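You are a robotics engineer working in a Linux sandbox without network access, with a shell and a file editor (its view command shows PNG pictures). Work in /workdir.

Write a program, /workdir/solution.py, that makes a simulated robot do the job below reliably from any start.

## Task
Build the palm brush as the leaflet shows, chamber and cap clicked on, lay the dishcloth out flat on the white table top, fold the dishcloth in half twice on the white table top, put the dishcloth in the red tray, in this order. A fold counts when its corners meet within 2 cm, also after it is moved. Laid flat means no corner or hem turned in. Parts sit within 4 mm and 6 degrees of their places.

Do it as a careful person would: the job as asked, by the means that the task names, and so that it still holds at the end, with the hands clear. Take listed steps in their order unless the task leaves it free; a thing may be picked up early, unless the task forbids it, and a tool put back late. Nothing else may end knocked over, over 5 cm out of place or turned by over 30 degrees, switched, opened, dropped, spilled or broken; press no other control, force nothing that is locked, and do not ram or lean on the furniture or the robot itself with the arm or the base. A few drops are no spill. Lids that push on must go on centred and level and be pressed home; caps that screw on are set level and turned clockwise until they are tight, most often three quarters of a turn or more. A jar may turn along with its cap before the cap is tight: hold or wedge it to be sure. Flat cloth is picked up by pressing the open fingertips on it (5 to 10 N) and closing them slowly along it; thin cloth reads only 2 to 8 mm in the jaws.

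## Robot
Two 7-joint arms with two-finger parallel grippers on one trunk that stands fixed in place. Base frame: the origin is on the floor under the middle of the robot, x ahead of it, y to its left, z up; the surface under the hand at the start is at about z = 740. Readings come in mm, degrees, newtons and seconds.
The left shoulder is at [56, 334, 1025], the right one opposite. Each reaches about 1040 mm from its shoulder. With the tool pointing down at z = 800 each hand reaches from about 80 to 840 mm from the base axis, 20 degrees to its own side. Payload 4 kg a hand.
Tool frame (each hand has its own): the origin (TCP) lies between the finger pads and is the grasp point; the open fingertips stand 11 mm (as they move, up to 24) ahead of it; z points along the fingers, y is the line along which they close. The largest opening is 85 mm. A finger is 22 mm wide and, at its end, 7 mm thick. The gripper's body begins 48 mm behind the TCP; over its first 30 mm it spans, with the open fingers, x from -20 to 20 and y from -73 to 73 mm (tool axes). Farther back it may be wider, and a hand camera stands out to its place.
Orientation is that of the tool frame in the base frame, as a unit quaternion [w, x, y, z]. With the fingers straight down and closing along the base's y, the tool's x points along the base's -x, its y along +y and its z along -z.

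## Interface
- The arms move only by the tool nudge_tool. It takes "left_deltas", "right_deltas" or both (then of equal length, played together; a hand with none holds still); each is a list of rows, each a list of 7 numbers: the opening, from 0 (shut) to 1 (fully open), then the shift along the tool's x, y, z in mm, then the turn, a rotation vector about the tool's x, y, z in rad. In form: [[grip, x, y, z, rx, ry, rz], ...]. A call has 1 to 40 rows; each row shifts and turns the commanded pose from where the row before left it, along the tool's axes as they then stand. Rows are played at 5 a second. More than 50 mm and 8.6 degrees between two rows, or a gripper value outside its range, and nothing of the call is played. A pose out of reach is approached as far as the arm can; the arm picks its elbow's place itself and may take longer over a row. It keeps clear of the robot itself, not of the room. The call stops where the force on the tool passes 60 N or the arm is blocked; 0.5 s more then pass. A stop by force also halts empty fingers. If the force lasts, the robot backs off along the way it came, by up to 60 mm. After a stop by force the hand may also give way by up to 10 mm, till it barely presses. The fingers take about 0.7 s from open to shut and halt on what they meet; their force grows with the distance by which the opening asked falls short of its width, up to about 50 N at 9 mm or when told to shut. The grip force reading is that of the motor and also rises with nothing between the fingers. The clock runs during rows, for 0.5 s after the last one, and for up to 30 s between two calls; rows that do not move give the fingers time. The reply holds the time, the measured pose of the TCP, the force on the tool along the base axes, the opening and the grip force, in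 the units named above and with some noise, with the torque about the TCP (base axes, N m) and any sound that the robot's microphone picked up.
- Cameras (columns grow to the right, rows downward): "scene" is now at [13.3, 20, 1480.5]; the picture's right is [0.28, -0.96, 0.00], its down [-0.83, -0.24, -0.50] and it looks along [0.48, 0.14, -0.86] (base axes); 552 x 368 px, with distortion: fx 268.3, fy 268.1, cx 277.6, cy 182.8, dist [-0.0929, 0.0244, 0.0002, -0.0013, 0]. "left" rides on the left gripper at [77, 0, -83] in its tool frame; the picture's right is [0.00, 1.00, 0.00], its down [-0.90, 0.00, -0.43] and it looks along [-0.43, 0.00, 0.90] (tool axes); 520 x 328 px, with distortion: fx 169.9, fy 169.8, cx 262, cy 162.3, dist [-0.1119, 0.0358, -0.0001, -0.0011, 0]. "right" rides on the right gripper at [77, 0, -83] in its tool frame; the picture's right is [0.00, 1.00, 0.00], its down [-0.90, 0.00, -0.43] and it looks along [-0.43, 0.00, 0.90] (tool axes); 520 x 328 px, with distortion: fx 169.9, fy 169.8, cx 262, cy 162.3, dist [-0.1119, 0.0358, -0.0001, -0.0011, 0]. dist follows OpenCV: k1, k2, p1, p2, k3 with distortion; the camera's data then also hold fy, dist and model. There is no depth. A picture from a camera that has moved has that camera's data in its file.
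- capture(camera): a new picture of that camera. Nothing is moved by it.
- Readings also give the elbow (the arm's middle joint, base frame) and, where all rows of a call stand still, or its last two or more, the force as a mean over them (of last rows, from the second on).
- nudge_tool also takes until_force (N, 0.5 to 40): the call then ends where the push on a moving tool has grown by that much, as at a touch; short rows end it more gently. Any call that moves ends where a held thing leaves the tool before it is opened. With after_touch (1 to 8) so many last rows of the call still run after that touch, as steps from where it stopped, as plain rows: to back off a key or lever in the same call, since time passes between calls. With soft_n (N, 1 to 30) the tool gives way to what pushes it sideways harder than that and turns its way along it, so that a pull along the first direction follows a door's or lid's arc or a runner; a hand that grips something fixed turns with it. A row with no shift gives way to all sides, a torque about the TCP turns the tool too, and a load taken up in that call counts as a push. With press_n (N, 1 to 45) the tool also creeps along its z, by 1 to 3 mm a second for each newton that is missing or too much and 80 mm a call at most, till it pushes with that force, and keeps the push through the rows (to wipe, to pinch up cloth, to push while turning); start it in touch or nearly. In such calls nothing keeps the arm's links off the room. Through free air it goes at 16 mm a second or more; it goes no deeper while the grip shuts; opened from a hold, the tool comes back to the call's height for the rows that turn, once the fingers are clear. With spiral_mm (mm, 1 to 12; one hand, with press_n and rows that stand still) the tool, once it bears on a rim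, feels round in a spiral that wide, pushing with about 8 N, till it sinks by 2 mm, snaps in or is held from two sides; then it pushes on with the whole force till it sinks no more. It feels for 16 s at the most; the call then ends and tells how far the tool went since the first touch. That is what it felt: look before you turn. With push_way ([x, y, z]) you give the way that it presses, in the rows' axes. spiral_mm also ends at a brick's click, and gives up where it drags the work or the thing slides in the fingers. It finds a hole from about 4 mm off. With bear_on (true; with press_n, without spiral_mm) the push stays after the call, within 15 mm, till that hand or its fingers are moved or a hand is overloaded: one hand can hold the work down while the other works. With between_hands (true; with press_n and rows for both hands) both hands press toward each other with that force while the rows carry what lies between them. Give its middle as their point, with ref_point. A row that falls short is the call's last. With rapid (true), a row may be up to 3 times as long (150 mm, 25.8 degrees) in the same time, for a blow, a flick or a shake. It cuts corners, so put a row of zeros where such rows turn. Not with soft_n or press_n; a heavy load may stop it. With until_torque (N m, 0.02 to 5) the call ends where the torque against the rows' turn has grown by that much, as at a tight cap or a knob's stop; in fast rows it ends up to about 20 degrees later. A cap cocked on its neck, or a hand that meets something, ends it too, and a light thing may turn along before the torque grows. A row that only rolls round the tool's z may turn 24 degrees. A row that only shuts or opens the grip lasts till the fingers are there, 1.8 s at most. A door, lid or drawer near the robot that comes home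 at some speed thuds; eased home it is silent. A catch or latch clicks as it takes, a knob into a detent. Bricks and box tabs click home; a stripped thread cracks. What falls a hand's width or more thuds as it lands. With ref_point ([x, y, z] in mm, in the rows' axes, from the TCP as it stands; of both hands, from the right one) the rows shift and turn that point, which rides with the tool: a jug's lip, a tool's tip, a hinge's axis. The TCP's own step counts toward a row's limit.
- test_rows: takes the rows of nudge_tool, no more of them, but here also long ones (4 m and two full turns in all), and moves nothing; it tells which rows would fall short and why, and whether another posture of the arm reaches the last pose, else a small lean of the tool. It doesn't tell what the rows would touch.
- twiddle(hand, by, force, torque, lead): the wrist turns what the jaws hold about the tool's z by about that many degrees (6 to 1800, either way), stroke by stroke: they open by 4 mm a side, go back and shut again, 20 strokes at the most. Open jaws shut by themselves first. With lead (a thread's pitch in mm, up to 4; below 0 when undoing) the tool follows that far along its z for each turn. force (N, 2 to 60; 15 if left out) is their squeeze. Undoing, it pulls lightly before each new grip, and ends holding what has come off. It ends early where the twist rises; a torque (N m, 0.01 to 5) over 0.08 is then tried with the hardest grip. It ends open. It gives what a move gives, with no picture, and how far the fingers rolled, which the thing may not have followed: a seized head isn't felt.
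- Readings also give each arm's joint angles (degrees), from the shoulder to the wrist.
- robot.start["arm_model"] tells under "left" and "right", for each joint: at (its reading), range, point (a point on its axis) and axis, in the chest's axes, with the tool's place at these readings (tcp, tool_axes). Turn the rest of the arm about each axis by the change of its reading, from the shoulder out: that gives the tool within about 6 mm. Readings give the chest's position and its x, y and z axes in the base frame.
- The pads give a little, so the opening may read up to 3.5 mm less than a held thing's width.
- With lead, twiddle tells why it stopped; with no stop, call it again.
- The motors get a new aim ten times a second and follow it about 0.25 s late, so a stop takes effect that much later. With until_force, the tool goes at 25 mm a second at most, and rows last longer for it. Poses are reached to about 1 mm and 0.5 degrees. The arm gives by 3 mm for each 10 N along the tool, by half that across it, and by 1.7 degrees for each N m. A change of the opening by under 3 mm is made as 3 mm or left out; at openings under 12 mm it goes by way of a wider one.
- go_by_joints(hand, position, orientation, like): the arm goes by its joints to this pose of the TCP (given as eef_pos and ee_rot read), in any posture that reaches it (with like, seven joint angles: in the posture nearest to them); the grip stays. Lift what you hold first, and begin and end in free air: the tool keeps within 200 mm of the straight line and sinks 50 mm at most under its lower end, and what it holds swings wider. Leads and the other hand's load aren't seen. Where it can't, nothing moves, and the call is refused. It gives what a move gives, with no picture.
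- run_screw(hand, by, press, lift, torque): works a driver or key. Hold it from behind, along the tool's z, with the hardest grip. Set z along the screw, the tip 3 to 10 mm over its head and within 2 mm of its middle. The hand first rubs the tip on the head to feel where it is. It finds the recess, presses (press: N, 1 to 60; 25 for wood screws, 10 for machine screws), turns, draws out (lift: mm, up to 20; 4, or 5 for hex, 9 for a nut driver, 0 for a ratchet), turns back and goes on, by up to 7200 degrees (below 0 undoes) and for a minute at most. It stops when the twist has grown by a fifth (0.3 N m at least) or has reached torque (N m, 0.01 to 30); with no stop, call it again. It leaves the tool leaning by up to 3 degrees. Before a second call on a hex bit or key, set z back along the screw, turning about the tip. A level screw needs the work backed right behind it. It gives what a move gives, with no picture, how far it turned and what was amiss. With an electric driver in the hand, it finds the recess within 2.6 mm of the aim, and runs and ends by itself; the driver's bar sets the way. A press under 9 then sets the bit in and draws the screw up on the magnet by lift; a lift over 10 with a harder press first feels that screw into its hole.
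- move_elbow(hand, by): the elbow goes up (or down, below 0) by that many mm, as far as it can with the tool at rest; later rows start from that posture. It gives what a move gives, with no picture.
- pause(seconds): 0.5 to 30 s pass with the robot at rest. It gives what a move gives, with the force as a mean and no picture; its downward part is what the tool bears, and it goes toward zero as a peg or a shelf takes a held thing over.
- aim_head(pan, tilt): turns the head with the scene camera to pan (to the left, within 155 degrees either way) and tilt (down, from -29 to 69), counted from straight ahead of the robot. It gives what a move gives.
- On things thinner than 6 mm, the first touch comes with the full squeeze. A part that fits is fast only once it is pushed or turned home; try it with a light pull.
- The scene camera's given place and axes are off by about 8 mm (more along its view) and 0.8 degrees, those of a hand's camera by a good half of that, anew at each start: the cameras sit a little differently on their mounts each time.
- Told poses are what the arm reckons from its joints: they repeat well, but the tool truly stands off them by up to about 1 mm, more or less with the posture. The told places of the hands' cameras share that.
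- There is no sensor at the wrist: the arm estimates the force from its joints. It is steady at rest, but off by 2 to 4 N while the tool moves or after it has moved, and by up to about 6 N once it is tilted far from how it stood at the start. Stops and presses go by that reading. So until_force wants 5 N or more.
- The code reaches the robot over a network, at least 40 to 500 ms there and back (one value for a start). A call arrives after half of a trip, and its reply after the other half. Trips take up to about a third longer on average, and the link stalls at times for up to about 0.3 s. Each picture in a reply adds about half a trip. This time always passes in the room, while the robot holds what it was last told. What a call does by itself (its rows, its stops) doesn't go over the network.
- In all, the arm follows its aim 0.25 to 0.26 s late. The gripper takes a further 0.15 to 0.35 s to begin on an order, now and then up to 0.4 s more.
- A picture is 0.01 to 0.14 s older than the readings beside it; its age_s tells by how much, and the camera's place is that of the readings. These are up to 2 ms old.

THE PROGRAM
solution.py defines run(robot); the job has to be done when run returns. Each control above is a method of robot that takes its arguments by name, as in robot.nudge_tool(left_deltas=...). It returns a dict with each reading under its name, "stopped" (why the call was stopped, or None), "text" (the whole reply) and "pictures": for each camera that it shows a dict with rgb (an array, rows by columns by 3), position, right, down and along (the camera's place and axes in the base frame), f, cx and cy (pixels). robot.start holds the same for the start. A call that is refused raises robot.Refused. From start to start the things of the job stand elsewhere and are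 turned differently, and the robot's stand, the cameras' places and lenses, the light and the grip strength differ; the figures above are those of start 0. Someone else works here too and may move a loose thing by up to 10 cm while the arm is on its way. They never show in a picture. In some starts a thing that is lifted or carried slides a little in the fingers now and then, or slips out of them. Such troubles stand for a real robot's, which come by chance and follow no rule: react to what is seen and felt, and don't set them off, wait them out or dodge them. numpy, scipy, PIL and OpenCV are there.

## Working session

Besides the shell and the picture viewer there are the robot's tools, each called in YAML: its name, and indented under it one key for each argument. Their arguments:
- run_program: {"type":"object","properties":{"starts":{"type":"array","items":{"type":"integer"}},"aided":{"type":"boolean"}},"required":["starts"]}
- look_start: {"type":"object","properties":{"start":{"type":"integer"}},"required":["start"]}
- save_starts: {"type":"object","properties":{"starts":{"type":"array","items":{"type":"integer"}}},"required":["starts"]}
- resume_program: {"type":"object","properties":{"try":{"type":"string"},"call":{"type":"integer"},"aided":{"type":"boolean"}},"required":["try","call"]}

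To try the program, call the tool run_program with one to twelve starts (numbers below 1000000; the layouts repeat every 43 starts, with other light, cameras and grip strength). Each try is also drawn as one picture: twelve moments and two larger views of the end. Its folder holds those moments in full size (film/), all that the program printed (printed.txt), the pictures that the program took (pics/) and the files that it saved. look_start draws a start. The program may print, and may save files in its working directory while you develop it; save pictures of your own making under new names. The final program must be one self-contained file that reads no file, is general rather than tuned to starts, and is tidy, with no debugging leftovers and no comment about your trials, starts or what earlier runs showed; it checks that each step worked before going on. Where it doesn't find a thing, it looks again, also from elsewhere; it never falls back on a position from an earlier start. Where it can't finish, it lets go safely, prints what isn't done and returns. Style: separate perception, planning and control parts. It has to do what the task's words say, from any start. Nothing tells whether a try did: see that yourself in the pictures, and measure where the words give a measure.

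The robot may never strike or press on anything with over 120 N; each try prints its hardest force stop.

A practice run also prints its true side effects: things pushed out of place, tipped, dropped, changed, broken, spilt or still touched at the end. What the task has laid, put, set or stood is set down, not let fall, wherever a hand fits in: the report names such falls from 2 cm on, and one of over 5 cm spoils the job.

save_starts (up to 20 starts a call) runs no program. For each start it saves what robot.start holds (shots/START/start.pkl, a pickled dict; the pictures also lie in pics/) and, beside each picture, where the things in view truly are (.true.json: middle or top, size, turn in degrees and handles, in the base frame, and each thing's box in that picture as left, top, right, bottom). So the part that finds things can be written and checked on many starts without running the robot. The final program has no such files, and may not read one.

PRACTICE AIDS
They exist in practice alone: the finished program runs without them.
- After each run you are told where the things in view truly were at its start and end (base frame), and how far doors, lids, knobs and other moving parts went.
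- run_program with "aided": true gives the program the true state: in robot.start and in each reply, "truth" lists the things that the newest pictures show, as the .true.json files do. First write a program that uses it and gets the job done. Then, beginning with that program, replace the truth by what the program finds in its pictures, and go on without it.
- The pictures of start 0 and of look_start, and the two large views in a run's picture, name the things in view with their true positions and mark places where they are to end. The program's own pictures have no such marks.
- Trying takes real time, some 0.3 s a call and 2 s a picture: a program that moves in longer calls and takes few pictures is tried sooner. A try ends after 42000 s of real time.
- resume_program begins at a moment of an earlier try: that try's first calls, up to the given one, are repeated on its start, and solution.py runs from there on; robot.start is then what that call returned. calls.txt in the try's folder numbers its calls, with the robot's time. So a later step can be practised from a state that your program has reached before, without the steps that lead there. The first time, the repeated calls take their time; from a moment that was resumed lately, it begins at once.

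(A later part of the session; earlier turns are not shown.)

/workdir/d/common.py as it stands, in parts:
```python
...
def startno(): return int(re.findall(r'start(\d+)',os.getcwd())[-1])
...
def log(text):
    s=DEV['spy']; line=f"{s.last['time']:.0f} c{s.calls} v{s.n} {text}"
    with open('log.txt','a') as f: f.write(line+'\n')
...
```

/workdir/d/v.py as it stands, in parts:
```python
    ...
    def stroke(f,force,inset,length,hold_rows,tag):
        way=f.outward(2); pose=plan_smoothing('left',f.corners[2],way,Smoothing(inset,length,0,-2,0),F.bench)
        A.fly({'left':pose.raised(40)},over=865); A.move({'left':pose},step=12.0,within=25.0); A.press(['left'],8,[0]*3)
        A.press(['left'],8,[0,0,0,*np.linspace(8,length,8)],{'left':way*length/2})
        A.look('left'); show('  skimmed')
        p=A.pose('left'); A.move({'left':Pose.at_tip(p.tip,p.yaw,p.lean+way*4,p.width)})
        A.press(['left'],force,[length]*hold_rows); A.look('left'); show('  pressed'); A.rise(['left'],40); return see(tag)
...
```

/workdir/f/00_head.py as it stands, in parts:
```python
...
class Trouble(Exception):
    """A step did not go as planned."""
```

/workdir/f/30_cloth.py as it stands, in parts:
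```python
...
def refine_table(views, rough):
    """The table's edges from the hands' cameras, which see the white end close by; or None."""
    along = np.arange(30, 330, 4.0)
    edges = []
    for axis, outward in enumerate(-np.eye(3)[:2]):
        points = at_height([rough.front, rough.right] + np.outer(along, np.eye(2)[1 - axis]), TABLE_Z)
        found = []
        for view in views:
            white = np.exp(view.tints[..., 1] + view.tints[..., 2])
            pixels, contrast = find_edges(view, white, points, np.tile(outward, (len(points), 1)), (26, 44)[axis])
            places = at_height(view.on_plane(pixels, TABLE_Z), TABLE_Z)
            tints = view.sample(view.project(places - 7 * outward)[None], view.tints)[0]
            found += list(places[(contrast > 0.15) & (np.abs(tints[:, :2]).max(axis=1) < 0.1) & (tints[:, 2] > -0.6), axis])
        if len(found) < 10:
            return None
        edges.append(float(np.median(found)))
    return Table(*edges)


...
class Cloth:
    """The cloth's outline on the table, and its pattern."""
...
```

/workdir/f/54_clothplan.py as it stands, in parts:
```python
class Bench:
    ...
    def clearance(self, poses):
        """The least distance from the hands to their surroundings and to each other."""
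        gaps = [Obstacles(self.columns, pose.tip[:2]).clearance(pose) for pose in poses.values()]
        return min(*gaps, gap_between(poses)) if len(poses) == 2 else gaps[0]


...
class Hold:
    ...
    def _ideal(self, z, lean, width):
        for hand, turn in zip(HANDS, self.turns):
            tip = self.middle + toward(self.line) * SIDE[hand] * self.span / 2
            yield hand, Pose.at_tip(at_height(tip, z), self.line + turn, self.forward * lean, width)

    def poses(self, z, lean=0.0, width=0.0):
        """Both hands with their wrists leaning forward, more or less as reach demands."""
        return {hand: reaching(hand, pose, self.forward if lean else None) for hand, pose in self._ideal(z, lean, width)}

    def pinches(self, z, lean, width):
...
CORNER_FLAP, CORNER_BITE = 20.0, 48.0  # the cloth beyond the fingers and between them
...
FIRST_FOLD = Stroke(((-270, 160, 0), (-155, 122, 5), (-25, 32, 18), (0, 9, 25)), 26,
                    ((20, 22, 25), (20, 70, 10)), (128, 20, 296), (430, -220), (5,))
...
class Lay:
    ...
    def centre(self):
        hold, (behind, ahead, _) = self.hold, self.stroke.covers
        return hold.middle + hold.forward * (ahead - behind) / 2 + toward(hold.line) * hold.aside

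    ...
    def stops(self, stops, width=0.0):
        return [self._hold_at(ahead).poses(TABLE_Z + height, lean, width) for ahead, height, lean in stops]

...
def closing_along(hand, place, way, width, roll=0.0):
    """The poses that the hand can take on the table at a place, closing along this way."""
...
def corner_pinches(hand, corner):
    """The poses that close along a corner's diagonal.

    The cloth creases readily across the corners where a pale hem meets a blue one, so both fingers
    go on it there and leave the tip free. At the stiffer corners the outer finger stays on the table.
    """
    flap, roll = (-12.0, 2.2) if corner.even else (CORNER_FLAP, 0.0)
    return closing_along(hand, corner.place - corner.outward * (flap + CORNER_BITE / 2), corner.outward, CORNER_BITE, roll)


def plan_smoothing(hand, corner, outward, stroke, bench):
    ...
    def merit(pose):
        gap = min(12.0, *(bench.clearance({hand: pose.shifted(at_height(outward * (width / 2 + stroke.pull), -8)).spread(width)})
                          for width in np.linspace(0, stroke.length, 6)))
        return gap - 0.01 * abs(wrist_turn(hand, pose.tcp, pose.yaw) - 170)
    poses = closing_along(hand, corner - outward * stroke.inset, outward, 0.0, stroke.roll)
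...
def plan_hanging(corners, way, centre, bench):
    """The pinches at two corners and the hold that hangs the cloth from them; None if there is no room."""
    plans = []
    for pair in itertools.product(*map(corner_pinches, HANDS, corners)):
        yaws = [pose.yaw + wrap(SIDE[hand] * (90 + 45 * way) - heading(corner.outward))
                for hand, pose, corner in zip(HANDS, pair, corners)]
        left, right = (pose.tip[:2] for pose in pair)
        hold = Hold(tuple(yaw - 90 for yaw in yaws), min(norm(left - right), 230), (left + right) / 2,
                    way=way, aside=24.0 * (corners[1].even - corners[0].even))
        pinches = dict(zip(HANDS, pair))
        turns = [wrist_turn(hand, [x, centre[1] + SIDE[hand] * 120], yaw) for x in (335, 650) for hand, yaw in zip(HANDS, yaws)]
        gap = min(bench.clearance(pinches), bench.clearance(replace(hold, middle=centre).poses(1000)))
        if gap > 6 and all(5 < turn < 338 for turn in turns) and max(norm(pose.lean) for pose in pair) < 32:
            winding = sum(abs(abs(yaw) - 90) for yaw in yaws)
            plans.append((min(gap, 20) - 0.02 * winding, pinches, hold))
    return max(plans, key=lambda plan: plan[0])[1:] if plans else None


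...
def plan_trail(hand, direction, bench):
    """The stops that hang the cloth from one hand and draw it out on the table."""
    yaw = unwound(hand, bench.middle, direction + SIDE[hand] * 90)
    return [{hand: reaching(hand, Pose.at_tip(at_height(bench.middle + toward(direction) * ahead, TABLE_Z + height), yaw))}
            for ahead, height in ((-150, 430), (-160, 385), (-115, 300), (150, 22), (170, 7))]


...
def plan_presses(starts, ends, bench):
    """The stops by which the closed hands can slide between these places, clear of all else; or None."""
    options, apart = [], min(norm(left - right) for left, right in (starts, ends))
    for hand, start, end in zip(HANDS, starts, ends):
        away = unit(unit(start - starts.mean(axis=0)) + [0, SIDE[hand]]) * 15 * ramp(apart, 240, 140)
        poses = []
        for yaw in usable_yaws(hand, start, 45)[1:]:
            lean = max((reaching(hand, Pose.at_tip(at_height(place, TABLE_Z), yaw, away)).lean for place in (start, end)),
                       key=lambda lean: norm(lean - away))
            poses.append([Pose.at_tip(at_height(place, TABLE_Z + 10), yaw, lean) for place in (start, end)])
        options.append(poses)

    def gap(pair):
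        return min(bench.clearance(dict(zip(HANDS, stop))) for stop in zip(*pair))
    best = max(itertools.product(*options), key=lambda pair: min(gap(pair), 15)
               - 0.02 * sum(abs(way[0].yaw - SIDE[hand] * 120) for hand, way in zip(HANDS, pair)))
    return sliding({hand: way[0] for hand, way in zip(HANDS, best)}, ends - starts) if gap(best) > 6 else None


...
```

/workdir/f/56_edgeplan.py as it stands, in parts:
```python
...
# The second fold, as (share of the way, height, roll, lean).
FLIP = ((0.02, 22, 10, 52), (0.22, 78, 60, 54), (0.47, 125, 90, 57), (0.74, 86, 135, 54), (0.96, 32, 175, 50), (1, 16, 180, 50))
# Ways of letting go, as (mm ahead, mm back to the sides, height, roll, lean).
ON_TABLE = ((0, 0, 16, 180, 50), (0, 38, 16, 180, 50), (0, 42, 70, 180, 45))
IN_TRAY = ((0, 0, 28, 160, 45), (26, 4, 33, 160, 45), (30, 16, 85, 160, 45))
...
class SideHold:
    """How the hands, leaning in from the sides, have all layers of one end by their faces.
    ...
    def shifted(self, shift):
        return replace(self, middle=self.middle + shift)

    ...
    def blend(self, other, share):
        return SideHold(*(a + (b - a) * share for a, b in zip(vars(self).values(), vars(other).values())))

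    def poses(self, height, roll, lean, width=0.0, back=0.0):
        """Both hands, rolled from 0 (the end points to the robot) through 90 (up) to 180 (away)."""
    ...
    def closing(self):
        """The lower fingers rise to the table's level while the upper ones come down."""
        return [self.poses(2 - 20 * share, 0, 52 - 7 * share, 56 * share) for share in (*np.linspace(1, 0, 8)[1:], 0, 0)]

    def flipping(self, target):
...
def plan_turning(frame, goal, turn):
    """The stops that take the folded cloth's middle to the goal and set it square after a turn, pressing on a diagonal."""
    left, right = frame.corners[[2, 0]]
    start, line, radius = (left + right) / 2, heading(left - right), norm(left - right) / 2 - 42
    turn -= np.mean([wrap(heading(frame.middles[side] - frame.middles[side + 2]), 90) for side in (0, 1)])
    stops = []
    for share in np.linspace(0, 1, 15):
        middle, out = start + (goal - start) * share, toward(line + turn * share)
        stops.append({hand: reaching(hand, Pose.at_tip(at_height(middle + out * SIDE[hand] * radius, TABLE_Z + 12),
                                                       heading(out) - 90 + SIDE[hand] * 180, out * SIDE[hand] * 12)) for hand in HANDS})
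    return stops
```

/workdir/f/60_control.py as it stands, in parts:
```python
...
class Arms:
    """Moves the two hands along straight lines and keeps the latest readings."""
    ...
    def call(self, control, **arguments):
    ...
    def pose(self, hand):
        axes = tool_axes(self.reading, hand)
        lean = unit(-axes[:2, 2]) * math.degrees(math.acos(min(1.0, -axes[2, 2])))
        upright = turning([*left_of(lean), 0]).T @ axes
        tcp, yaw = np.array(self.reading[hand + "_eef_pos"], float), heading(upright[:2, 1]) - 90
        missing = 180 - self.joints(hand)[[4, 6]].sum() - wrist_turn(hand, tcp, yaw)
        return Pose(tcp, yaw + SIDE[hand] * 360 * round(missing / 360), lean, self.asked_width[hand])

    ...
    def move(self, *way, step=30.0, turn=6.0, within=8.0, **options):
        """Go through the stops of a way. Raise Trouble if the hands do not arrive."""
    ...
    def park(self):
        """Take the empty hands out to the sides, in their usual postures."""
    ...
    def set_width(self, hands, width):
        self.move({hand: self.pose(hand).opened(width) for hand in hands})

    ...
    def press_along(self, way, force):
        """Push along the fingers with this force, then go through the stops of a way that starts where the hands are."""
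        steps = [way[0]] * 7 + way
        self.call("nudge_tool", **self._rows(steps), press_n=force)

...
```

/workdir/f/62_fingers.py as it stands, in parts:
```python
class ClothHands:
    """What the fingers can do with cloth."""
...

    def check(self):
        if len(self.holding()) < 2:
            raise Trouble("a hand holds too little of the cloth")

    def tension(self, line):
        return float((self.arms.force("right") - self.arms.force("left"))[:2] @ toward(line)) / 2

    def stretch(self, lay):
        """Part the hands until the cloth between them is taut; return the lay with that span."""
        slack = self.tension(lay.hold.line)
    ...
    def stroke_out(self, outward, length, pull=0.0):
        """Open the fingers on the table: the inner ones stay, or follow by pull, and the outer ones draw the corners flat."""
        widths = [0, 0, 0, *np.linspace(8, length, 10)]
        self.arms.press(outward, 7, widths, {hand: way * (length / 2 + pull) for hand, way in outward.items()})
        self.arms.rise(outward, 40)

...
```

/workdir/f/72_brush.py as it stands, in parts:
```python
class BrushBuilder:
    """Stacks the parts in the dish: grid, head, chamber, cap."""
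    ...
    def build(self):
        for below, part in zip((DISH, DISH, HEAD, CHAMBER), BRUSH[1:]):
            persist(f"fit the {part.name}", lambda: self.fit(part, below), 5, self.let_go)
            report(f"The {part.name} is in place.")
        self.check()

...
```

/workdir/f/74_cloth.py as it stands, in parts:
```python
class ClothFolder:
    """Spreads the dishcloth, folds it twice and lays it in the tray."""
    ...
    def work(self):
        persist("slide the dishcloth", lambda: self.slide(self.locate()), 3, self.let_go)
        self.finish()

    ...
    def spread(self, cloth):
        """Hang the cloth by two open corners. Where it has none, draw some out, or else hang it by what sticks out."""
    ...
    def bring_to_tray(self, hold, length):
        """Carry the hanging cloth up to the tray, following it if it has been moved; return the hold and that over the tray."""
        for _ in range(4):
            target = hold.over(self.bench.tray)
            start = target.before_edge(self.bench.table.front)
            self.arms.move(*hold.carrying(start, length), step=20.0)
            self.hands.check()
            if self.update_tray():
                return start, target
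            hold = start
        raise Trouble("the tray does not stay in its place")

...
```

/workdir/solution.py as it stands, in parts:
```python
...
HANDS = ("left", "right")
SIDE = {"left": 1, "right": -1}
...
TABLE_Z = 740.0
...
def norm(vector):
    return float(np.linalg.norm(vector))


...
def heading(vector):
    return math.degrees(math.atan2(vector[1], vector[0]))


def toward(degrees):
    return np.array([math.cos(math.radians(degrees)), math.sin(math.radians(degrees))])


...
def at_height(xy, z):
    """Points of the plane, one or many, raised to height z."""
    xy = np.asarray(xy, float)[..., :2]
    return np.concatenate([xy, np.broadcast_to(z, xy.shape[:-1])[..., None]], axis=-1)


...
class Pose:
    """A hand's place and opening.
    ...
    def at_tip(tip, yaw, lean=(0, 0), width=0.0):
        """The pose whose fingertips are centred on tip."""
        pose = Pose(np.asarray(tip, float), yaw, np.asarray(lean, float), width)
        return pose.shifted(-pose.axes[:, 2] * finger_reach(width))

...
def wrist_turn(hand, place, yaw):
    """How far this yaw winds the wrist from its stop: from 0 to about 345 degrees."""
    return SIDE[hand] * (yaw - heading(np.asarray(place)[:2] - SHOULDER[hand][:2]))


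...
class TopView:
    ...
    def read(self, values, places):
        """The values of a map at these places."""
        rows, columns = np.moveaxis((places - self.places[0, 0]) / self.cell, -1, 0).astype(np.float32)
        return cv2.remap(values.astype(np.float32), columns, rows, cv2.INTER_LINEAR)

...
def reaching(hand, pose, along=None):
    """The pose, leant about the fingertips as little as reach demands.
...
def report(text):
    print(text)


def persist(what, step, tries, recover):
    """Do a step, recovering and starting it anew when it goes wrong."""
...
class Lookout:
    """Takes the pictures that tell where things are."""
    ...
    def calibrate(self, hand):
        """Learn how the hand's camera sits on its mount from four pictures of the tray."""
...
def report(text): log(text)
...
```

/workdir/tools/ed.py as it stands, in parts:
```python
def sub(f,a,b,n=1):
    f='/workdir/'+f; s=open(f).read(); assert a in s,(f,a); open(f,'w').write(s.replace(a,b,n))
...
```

```bash
cd /workdir; cat f/25_tray.py f/27_parts.py; ./mk; python - <<'P'
import ast,re,collections
s=open('solution.py').read(); t=ast.parse(s)
names=collections.Counter(re.findall(r'[A-Za-z_]\w*',s))
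for n in ast.walk(t):
    if isinstance(n,(ast.FunctionDef,ast.ClassDef)) and names[n.name]<2: print('unused',n.name)
    if isinstance(n,ast.Name) and isinstance(n.ctx,ast.Store) and names[n.id]<2: print('unused var',n.id,n.lineno)
    if isinstance(n,ast.Attribute) and isinstance(n.ctx,ast.Store) and names[n.attr]<2: print('unused attr',n.attr,n.lineno)
    if isinstance(n,ast.arg) and names[n.arg]<2: print('unused arg',n.arg,n.lineno)
for i,l in enumerate(s.split('\n')):
    if len(l)>120: print(i+1,len(l),l.strip()[:60])
P
```

```text
@dataclass(frozen=True)
class Tray:
    centre: np.ndarray
    yaw: float  # of its longer sides

    @property
    def axes(self):
        return np.array([toward(self.yaw), toward(self.yaw + 90)])

    @property
    def corners(self):
        signs = np.array([[1, 1], [-1, 1], [-1, -1], [1, -1]])
        return self.centre + signs * np.array(TRAY_SIZE) / 2 @ self.axes

    def depths(self, points):
        """How far inside the rim these points lie."""
        return np.mean(TRAY_SIZE) / 2 - np.abs((points - self.centre) @ self.axes.T).max(axis=1)

    def rim(self):
        """Points along the outside of the rim, and the way out at each."""
        points, outward = [], []
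        for a, b in zip(self.corners, np.roll(self.corners, -1, axis=0)):
            points += list(np.linspace(a, b, 21)[2:-2])
            outward += [-left_of(unit(b - a))] * 17
        return at_height(points, TRAY_RIM_Z), at_height(outward, 0.0)


def find_tray(*views):
    """The tray as roughly as its red patch tells, or None."""
    tops = [TopView(view, TRAY_RIM_Z - 6, (150, -450), (800, 500), 3.0) for view in views]
    top, red = tops[0], np.any([(top.red > 0.6) & (top.blue > -0.3) & top.seen for top in tops], axis=0)
    for patch in top.patches(red):
        centre, size, angle = cv2.minAreaRect(cv2.findNonZero(patch.astype(np.uint8)))
        if all(abs(side * top.cell - np.mean(TRAY_SIZE)) < 30 for side in size):
            return Tray(top.place(centre), 90 - angle)
    return None


def fit_tray(views, rough, calibrate=False):
    """Fit the tray's rim to pictures of one camera and, if asked, that camera's mount error.

    Returns the tray, the mount error and the typical misfit in mm.
    """
    def rim_pixels(tray, reach):
        found = [find_edges(view, view.tints[..., 0], *tray.rim(), reach) for view in views]
        return [(pixels[contrast > 0.3], contrast > 0.3) for pixels, contrast in found]

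    def misfits(guess, edges):
        points, outward = Tray(guess[:2], guess[2]).rim()
        parts = [guess[3:4] * 0.3, guess[4:7] * 0.15, guess[7:] * 1.5]
        for view, (pixels, good) in zip(views, edges):
            if calibrate:
                view.correct(guess[4:])
            if good.any():
                off = ((view.on_plane(pixels, TRAY_RIM_Z) - points[good, :2]) * outward[good, :2]).sum(1)
                parts.append(off - guess[3] * (view.position[2] - TRAY_RIM_Z) / view.focal[0])
        return np.concatenate(parts)

    results = []
    for quarter in (0, 90):
        guess = np.array([*rough.centre, rough.yaw + quarter, *np.zeros(7)])
        for reach in (28.0, 10.0, 7.0):
            for view in views if calibrate else []:
                view.correct(guess[4:])
            edges = rim_pixels(Tray(guess[:2], guess[2]), reach)
            guess = least_squares(misfits, guess, args=(edges,), loss="soft_l1", f_scale=0.5,
                                  max_nfev=15).x
        left = np.abs(misfits(guess, edges)[7:])
        shown = sum(view.shows(view.project(Tray(guess[:2], guess[2]).rim()[0])).sum() for view in views)
        misfit = float(np.percentile(left, 90)) if len(left) > max(0.85 * shown, 30) else math.inf
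        results.append((Tray(guess[:2], guess[2]), guess[4:], misfit))
    return min(results, key=lambda result: result[2])
@dataclass(frozen=True)
class Part:
    """A round part of the brush. Heights count from the table."""

    name: str
    diameter: float
    height: float
    edge_diameter: float  # of the circle that shows best from above
    edge_height: float
    grip_height: float = 0.0  # of the fingertips when they take it
    seat_height: float = 0.0  # of its underside in the finished brush
    clicks: bool = False

    def likeness(self, top):
        """How much each cell of a top view has this part's colour, from 0 to 1."""
        red, blue, light = top.red, top.blue, top.light
        if self is GRID:
            return (ramp(light, -0.33, -0.6) * ramp(np.abs(red + 0.04), 0.2, 0.1)
                    * ramp(blue, -0.02, 0.03) * ramp(blue, 0.25, 0.15))
        if self is HEAD:
            return ramp(red - blue, 0.25, 0.42) * ramp(red - blue, 1.05, 0.85) * ramp(blue, -0.08, -0.18)
        if self is CHAMBER:
            return ramp(red, -0.2, -0.45) * ramp(blue, 0.3, 0.18)
        return ramp(red - blue, 0.6, 0.95) * ramp(blue, -0.2, -0.35)

    def outline_image(self, view):
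        """An image that falls from inside to outside across the part's edge."""
        red, blue, light = np.moveaxis(view.tints, -1, 0)
        if self is DISH:
            return light
        if self is GRID:
            return np.minimum(blue - red, 0.13)
        return -red if self is CHAMBER else red - blue


DISH = Part("drip dish", 76, 33, 76, 32)
GRID = Part("drain grid", 55, 16, 54, 16, 9, 8)
HEAD = Part("bristle head", 54, 36, 54, 28, 18, 24)
CHAMBER = Part("soap chamber", 48, 38, 48, 36, 22, 53, clicks=True)
CAP = Part("push cap", 34, 20, 32, 17, 10, 85, clicks=True)
BRUSH = (DISH, GRID, HEAD, CHAMBER, CAP)
BRUSH_TOP_Z = TABLE_Z + CAP.seat_height + CAP.height


def part_scores(top, part):
    """How well the part fits at each cell of a top view; about 1 where it stands."""
    radius = part.diameter / 2
    plain = ramp(np.hypot(top.red, top.blue), 0.2, 0.1)
    if part is DISH:
        light = np.clip(top.light, -0.6, 0.3)
        rim = top.ring_mean(light * plain - 0.6 * (1 - plain), radius - 7, radius - 2)
        within = top.ring_mean(light, radius - 22, radius - 12)
        around = top.ring_mean(light, radius + 3, radius + 10)
        return (rim - np.maximum(within, around)) / 0.25 * top.ring_mean(plain, 0, radius) ** 2
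    like = part.likeness(top)
    bare = top.ring_mean(plain * ramp(top.light, -0.6, -0.35), radius + 12, radius + 26)
    fill = top.ring_mean(like, 12 if part is CHAMBER else 0, radius - 4)
    return (fill - top.ring_mean(like, radius + 8, radius + 20)) * ramp(bare, 0.0, 0.5)


def find_part(view, part, area=WORK_AREA, base=TABLE_Z, avoid=()):
    """The rough place of a part within an area, or None. Places in avoid are passed over."""
    low, high = np.array(area[0], float), np.array(area[1], float)
    height = part.height if part is DISH else 0.6 * part.height
    top = TopView(view, base + height, low - 60, high + 60, 2.5)
    scores = part_scores(top, part) * ((top.places >= low) & (top.places <= high)).all(axis=-1)
    for place in avoid:
        scores[np.linalg.norm(top.places - place, axis=-1) < 35] = 0
    nearer_first = scores - 0.003 * np.maximum(top.places[..., 0] - LEAFLET_FOOT, 0) * (high[0] - low[0] > 200)
    best = np.unravel_index(np.where(scores > 0.45, nearer_first, -1).argmax(), scores.shape)
    return top.places[best] if scores[best] > 0.45 else None


def fit_circle(view, part, rough, base=TABLE_Z):
    """The centre of a part seen from straight above, or None if its edge does not fit."""
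    image, z = part.outline_image(view), base + part.edge_height
    outward = np.array([toward(angle) for angle in range(0, 360, 5)])
    centre, radius = np.asarray(rough, float), part.edge_diameter / 2 + 1
    for reach in (6.0, 4.0, 3.0):
        pixels, contrast = find_edges(view, image, at_height(centre + outward * radius, z),
                                      at_height(outward, 0.0), reach)
        good = contrast > 0.25 * np.percentile(contrast, 70)
        if good.sum() < 40:
            return None
        points = view.on_plane(pixels[good], z)
        fit = least_squares(lambda c: np.linalg.norm(points - c[:2], axis=1) - c[2], [*centre, radius],
                            loss="cauchy", f_scale=0.5)
        centre, radius = fit.x[:2], fit.x[2]
    if abs(radius - part.edge_diameter / 2) > 3.5 or np.percentile(np.abs(fit.fun), 70) > 1.0:
        return None
    return centre


def columns_of(place, radius, top):
    """Columns (x, y, top) that fill a circle."""
    rings = [place + toward(angle) * r for r in (radius, radius / 2) for angle in range(0, 360, 15)]
    return at_height([place, *rings], top)


def away_from(columns, place, distance):
    return columns[np.linalg.norm(columns[:, :2] - place[:2], axis=1) >= distance]


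def find_clutter(view):
    """Columns (x, y, top) for all the coloured things that the head's camera sees on the table."""
    top = TopView(view, TABLE_Z + 20, (200, -700), (860, 640), 7.0)
    coloured = top.shape(cv2.MORPH_CLOSE, (np.hypot(top.red, top.blue) > 0.25) & top.seen, 25)
    cloth = (top.blue - top.red > 0.3) & (top.blue > 0.15)
    return at_height(top.places, np.where(cloth, TABLE_Z + 60, TRAY_RIM_Z))[coloured]
534 124 found += list(places[(contrast > 0.15) & (np.abs(tints[:, :2
905 121 return {hand: reaching(hand, pose, self.forward if lean else
1046 123 return closing_along(hand, corner.place - corner.outward * (
1052 129 gap = min(12.0, *(bench.clearance({hand: pose.shifted(at_hei
1096 128 turns = [wrist_turn(hand, [x, centre[1] + SIDE[hand] * 120],
1114 123 return [{hand: reaching(hand, Pose.at_tip(at_height(bench.mi
1132 122 lean = max((reaching(hand, Pose.at_tip(at_height(place, TABL
1183 128 FLIP = ((0.02, 22, 10, 52), (0.22, 78, 60, 54), (0.47, 125, 
1240 121 return [self.poses(2 - 20 * share, 0, 52 - 7 * share, 56 * s
1339 123 """The stops that take the folded cloth's middle to the goal
1347 136 heading(out) - 90 + SIDE[hand] * 180, out * SIDE[hand] * 12)
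1550 121 """Push along the fingers with this force, then go through t
1657 126 """Open the fingers on the table: the inner ones stay, or fo
2192 128 """Carry the hanging cloth up to the tray, following it if i
```

View /workdir/runs/137_start109/film.png

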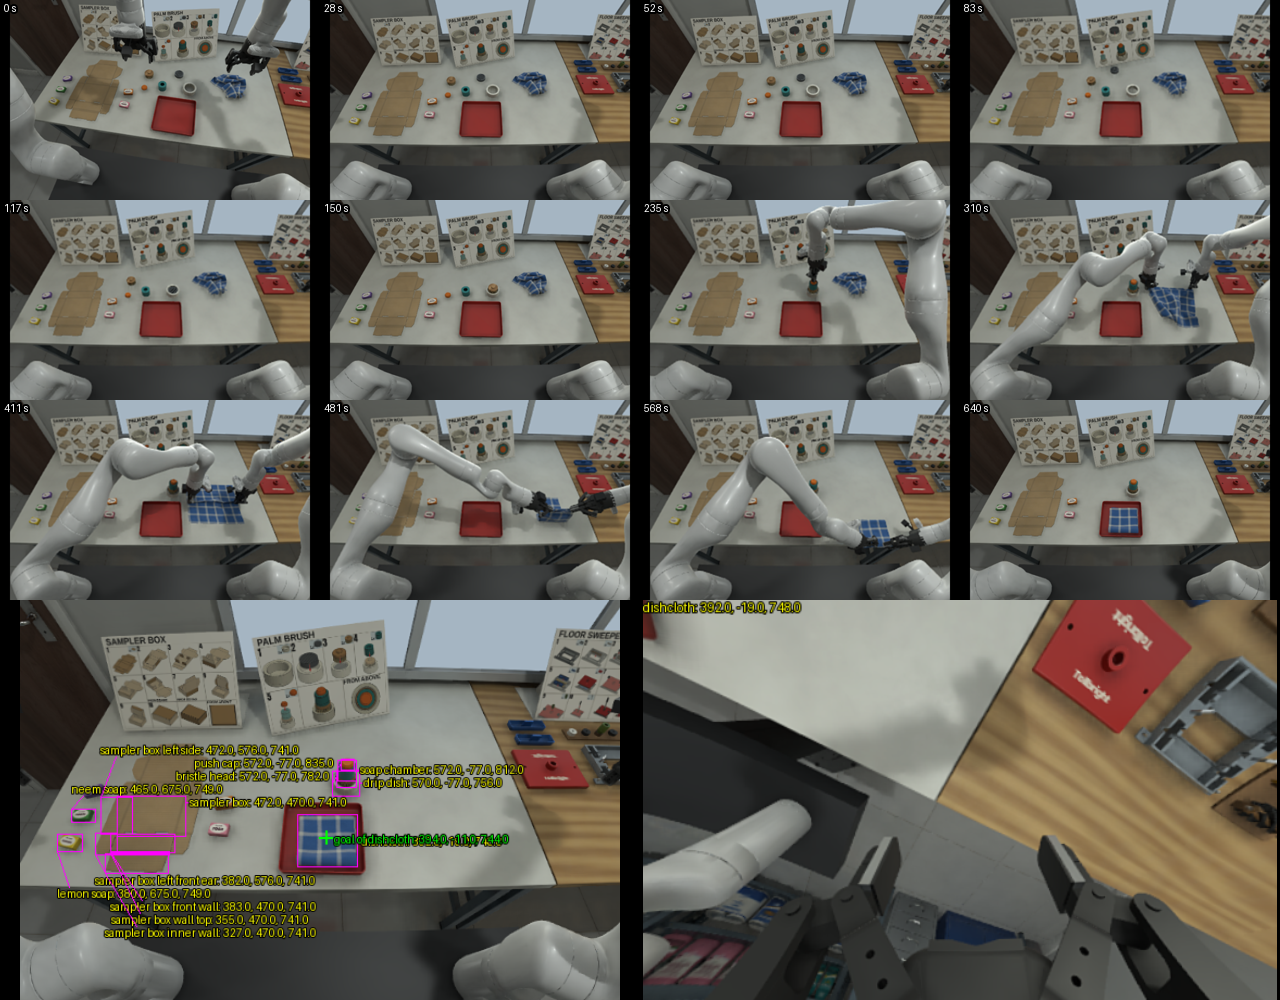

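```bash
cd /workdir && python - <<'P'
import sys; sys.path.insert(0,'tools')
from ed import *
sub('f/30_cloth.py','''            found += list(places[(contrast > 0.15) & (np.abs(tints[:, :2]).max(axis=1) < 0.1) & (tints[:, 2] > -0.6), axis])
''','''            white_inside = (np.abs(tints[:, :2]).max(axis=1) < 0.1) & (tints[:, 2] > -0.6)
            found += list(places[(contrast > 0.15) & white_inside, axis])
''')
sub('f/54_clothplan.py','''        return {hand: reaching(hand, pose, self.forward if lean else None) for hand, pose in self._ideal(z, lean, width)}
''','''        along = self.forward if lean else None
        return {hand: reaching(hand, pose, along) for hand, pose in self._ideal(z, lean, width)}
''')
sub('f/54_clothplan.py','''    return closing_along(hand, corner.place - corner.outward * (flap + CORNER_BITE / 2), corner.outward, CORNER_BITE, roll)
''','''    place = corner.place - corner.outward * (flap + CORNER_BITE / 2)
    return closing_along(hand, place, corner.outward, CORNER_BITE, roll)
''')
sub('f/54_clothplan.py','''        gap = min(12.0, *(bench.clearance({hand: pose.shifted(at_height(outward * (width / 2 + stroke.pull), -8)).spread(width)})
                          for width in np.linspace(0, stroke.length, 6)))
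''','''        opening = [pose.shifted(at_height(outward * (width / 2 + stroke.pull), -8)).spread(width)
                   for width in np.linspace(0, stroke.length, 6)]
        gap = min(12.0, *(bench.clearance({hand: stop}) for stop in opening))
''')
sub('f/54_clothplan.py','''        turns = [wrist_turn(hand, [x, centre[1] + SIDE[hand] * 120], yaw) for x in (335, 650) for hand, yaw in zip(HANDS, yaws)]
''','''        turns = [wrist_turn(hand, [x, centre[1] + SIDE[hand] * 120], yaw)
                 for x in (335, 650) for hand, yaw in zip(HANDS, yaws)]
''')
sub('f/54_clothplan.py','''    return [{hand: reaching(hand, Pose.at_tip(at_height(bench.middle + toward(direction) * ahead, TABLE_Z + height), yaw))}
            for ahead, height in ((-150, 430), (-160, 385), (-115, 300), (150, 22), (170, 7))]
''','''    tips = [at_height(bench.middle + toward(direction) * ahead, TABLE_Z + height)
            for ahead, height in ((-150, 430), (-160, 385), (-115, 300), (150, 22), (170, 7))]
    return [{hand: reaching(hand, Pose.at_tip(tip, yaw))} for tip in tips]
''')
sub('f/54_clothplan.py','''            lean = max((reaching(hand, Pose.at_tip(at_height(place, TABLE_Z), yaw, away)).lean for place in (start, end)),
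                       key=lambda lean: norm(lean - away))
''','''            leans = [reaching(hand, Pose.at_tip(at_height(place, TABLE_Z), yaw, away)).lean for place in (start, end)]
            lean = max(leans, key=lambda lean: norm(lean - away))
''')
sub('f/56_edgeplan.py','''FLIP = ((0.02, 22, 10, 52), (0.22, 78, 60, 54), (0.47, 125, 90, 57), (0.74, 86, 135, 54), (0.96, 32, 175, 50), (1, 16, 180, 50))
''','''FLIP = ((0.02, 22, 10, 52), (0.22, 78, 60, 54), (0.47, 125, 90, 57),
        (0.74, 86, 135, 54), (0.96, 32, 175, 50), (1, 16, 180, 50))
''')
sub('f/56_edgeplan.py','''        return [self.poses(2 - 20 * share, 0, 52 - 7 * share, 56 * share) for share in (*np.linspace(1, 0, 8)[1:], 0, 0)]
''','''        shares = (*np.linspace(1, 0, 8)[1:], 0, 0)
        return [self.poses(2 - 20 * share, 0, 52 - 7 * share, 56 * share) for share in shares]
''')
sub('f/56_edgeplan.py','''    """The stops that take the folded cloth's middle to the goal and set it square after a turn, pressing on a diagonal."""
''','''    """The stops that turn the folded cloth, set it square and take its middle to the goal, pressing on a diagonal."""
''')
sub('f/56_edgeplan.py','''        middle, out = start + (goal - start) * share, toward(line + turn * share)
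        stops.append({hand: reaching(hand, Pose.at_tip(at_height(middle + out * SIDE[hand] * radius, TABLE_Z + 12),
                                                       heading(out) - 90 + SIDE[hand] * 180, out * SIDE[hand] * 12)) for hand in HANDS})
''','''        middle, out, stop = start + (goal - start) * share, toward(line + turn * share), {}
        for hand, side in SIDE.items():
            tip = at_height(middle + out * side * radius, TABLE_Z + 12)
            stop[hand] = reaching(hand, Pose.at_tip(tip, heading(out) - 90 + side * 180, out * side * 12))
        stops.append(stop)
''')
sub('f/60_control.py','''"""Push along the fingers with this force, then go through the stops of a way that starts where the hands are."""''','''"""Push along the fingers with this force, then follow a way that starts where the hands are."""''')
sub('f/62_fingers.py','''"""Open the fingers on the table: the inner ones stay, or follow by pull, and the outer ones draw the corners flat."""''','''"""Open the fingers on the table: the outer ones draw the corners flat, the inner ones follow by only pull."""''')
sub('f/74_cloth.py','''        """Carry the hanging cloth up to the tray, following it if it has been moved; return the hold and that over the tray."""
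''','''        """Carry the hanging cloth up to the tray, wherever it stands now; return the holds before it and over it."""
''')
open('f/80_run.py','w').write('''STEPS = ("build the palm brush", "lay the dishcloth flat", "fold it twice", "put it in the tray")


def run(robot):
    arms, built, folder = Arms(robot), False, None
    try:
        lookout = Lookout(arms)
        for hand in HANDS:
            persist(f"calibrate the {hand} camera", lambda: lookout.calibrate(hand), 3, arms.park)
        builder = BrushBuilder(arms, lookout)
        builder.build()
        built = True
        folder = ClothFolder(arms, lookout, builder.place)
        folder.work()
        if builder.check():
            report("The job is done.")
    except Trouble as trouble:
        done = built + (folder.folds if folder else 0)
        report(f"Giving up: {trouble}. Not done: {', '.join(STEPS[done:])}.")
    with suppress(Trouble):
        arms.park()
''')
sub('f/72_brush.py','''    def check(self):
        try:
            persist("check the brush", self.centre, 4, self.let_go)
        except Trouble:
            report("The brush could not be seen to stand in the middle of its dish.")
''','''    def check(self):
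        """Whether the brush stands in the middle of its dish, after setting it right if need be."""
        try:
            persist("check the brush", self.centre, 4, self.let_go)
        except Trouble:
            report("Not made sure: that the brush stands in the middle of its dish.")
            return False
        return True
''')
P
./mk; awk 'length>120{print NR": "length}' solution.py; wc solution.py; cat runs/137_start109/log.txt | tail -42 | cut -c1-170
```

```text
  2252  12510 106137 solution.py
256 c144 v36 BRUSH [(0.0, 756, 0), (0.0, 756, 0), (2.0, 782, 0), (2.0, 812, 0), (2.0, 835, 0)]
284 c153 v37   by joints m l [42,64,-29,33,26,87,33]>[43,63,-22,33,20,86,35]
286 c154 v37   by joints m r [-48,41,-51,93,35,63,78]>[-32,33,-22,94,14,56,95]
286 c156 v39 SEEN 0.33 top 45 sides [130,95,174,210] z [1,7,1,1] | a0.32 [186,166,120,139] [4,3,2,1] spread
286 c156 v39    draw c3 d14 [91 54] c2 d17 [ 25 -47] False
286 c156 v39    draw c3 d32 [77 68] c2 d17 [ 25 -47] False
286 c156 v39    draw c3 d14 [-120   54] c1 d11 [-25 -38] True
299 c163 v41 SEEN 0.57 top 42 sides [200,98,244,291] z [1,1,1,1] | a0.55 [228,138,187,251] [5,1,3,3] spread
299 c163 v41    draw c3 d12 [236  -2] c2 d13 [ 25 -99] True
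315 c170 v43 SEEN 0.73 top 39 sides [231,150,282,289] z [1,1,1,1] | a0.72 [297,216,208,290] [5,10,2,11] spread
315 c170 v43    take c3 d4 deep c2 d4 shal way -1
329 c175 v43   held w2.3 f43 w2.1 f42 like 0.00
352 c186 v45 SEEN 0.99 top 8 sides [295,294,290,290] z [1,1,1,1] | a0.98 [293,293,293,293] [8,1,9,1] smooth
380 c199 v47 SEEN 0.99 top 6 sides [296,294,296,295] z [1,1,1,1] | a0.98 [293,291,293,293] [1,2,9,1] square
380 c199 v47   diag seen 9 true 4
380 c199 v47    draw c3 d52 [6 6] c1 d55 [-6 -6] True
391 c206 v49 SEEN 0.98 top 6 sides [295,291,295,296] z [1,1,1,1] | a0.97 [296,293,292,293] [1,4,9,2] fold_once
412 c213 v51   held w2.3 f43 w2.3 f43 like 0.98
432 c221 v53 SEEN 0.51 top 11 gaps [1,-1,1] [2,2,-1] | a0.49 [141,298,146,298] [1,6,3,0] fold_again
432 c221 v53   slide [[1, -91], [0, -68]] over [-44. -58.]
447 c227 v53   by joints m r [-53,34,-41,99,26,57,92]>[-44,30,-25,99,15,54,102]
447 c229 v55 SEEN 0.52 top 11 gaps [1,-2,2] [2,1,-1] | a0.50 [142,301,149,297] [1,6,2,3] fold_again
447 c229 v55   slide [[-80, 0], [-78, 0]] over [-60. -57.]
462 c236 v57 SEEN 0.52 top 11 gaps [0,-1,1] [2,1,-1] | a0.47 [142,281,148,278] [2,7,1,1] fold_again
464 c237 v57   by joints m l [56,56,-11,46,9,79,26]>[56,56,-11,46,9,79,26]
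466 c238 v57   by joints m r [-51,24,-27,110,14,49,107]>[-42,22,-15,111,7,48,114]
477 c246 v60   faces w2.3 f43 w2.3 f26 like 0.97 over [18. 17.] pulled [-6. -1.]
482 c248 v61   shift seen [-3  1] true [-7. -1.]
506 c257 v61   by joints m l [51,66,-19,24,17,91,32]>[54,65,-1,24,1,90,36]
506 c259 v63 SEEN 0.26 top 22 SPREAD 10 c0(0,0,z2) c3(-1,-3,z4) c2(4,3,z5) c1(3,5,z9) | a0.25 [148,139,145,150] [2,2,0,6] turn
525 c266 v65 SEEN 0.26 top 22 SPREAD 10 c0(0,0,z2) c3(-3,1,z3) c2(3,-4,z5) c1(5,-2,z9) | a0.25 [146,156,146,155] [3,4,10,5] turn
544 c273 v67 SEEN 0.26 top 18 SPREAD 10 c0(0,0,z2) c3(1,3,z3) c2(-4,-3,z5) c1(-2,-5,z9) | a0.25 [145,152,152,149] [2,6,4,3] put_in_tray
544 c273 v67   slide [[-112, 0], [-107, 0]] over [-93. -87.]
559 c280 v69 SEEN 0.26 top 18 SPREAD 12 c0(0,0,z-3) c3(1,2,z-1) c2(-4,-4,z0) c1(-3,-5,z8) | a0.21 [145,132,154,123] [2,8,3,1] put_in_tray
560 c281 v69   by joints m l [61,50,-12,58,10,73,19]>[61,50,-12,58,10,73,19]
572 c289 v72   faces w4.4 f27 w3.9 f38 like 0.85 over [19. 24.] pulled [ 0. -5.]
582 c293 v74   tray n2 err [6. 2.] 1
591 c296 v76   landed S6 0(54,56,42) 3(49,59,42) 2(54,56,41) 1(53,57,39) w3.9 4.4
610 c303 v76   by joints m l [-3,30,-49,109,29,54,30]>[21,22,-14,110,7,48,52]
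610 c305 v78 SEEN 0.27 top 22 SPREAD 12 c1(0,0,z5) c2(0,0,z7) c3(-5,8,z9) c0(-6,9,z10) | a0.24 [144,149,147,148] [1,9,1,1] neaten
628 c314 v80 SEEN 0.26 top 22 SPREAD 13 c1(0,0,z5) c2(1,0,z7) c3(-5,8,z8) c0(-7,10,z9) | a0.25 [144,151,147,150] [1,10,2,2] None
636 c317 v81 The job is done.
```

```bash
cd /workdir && cat > d/inj.py <<'P'
# fault injection: start number mod 4 picks the fault
FAULT=startno()%4; HIT=[]
def _drop(hands):
    A=DEV['arms']; HIT.append(1); log(f'INJECT {FAULT} {hands}')
    A.set_width(hands,25); A.call('pause',seconds=1.0); A.set_width(hands,0)
_ld=SideHold.landing
def _landing(s,t):
    w=_ld(s,t)
    if FAULT==0 and not HIT:
        A=DEV['arms']; A.move(*w[:2],s.blend(t,.7).poses(60,135,45),step=10.,turn=8.); HIT.append(1); log('INJECT 0')
        A.set_width(HANDS,30); A.move(s.blend(t,.9).poses(90,135,45,30,40),step=10.); raise Trouble('injected')
    return w
SideHold.landing=_landing
_bt=ClothFolder.bring_to_tray
def _bring(s,h,l):
    if FAULT==1 and not HIT: _drop(['left'])
    return _bt(s,h,l)
ClothFolder.bring_to_tray=_bring
_sa2=Cloth.shift_at
def _sh2(s,p,v):
    r=_sa2(s,p,v)
    if FAULT==2 and not HIT: _drop(['right']); DEV['F'].hands.check()
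    return r
Cloth.shift_at=_sh2
_ldn=ClothHands.lay_down
def _laydown(s,lay):
    if FAULT==3 and not HIT and lay.stroke is FIRST_FOLD: _drop(['left'])
    return _ldn(s,lay)
ClothHands.lay_down=_laydown
DEV['max']=40
P
./mk cloth full stat tl inj
```

```text
(no output)
```

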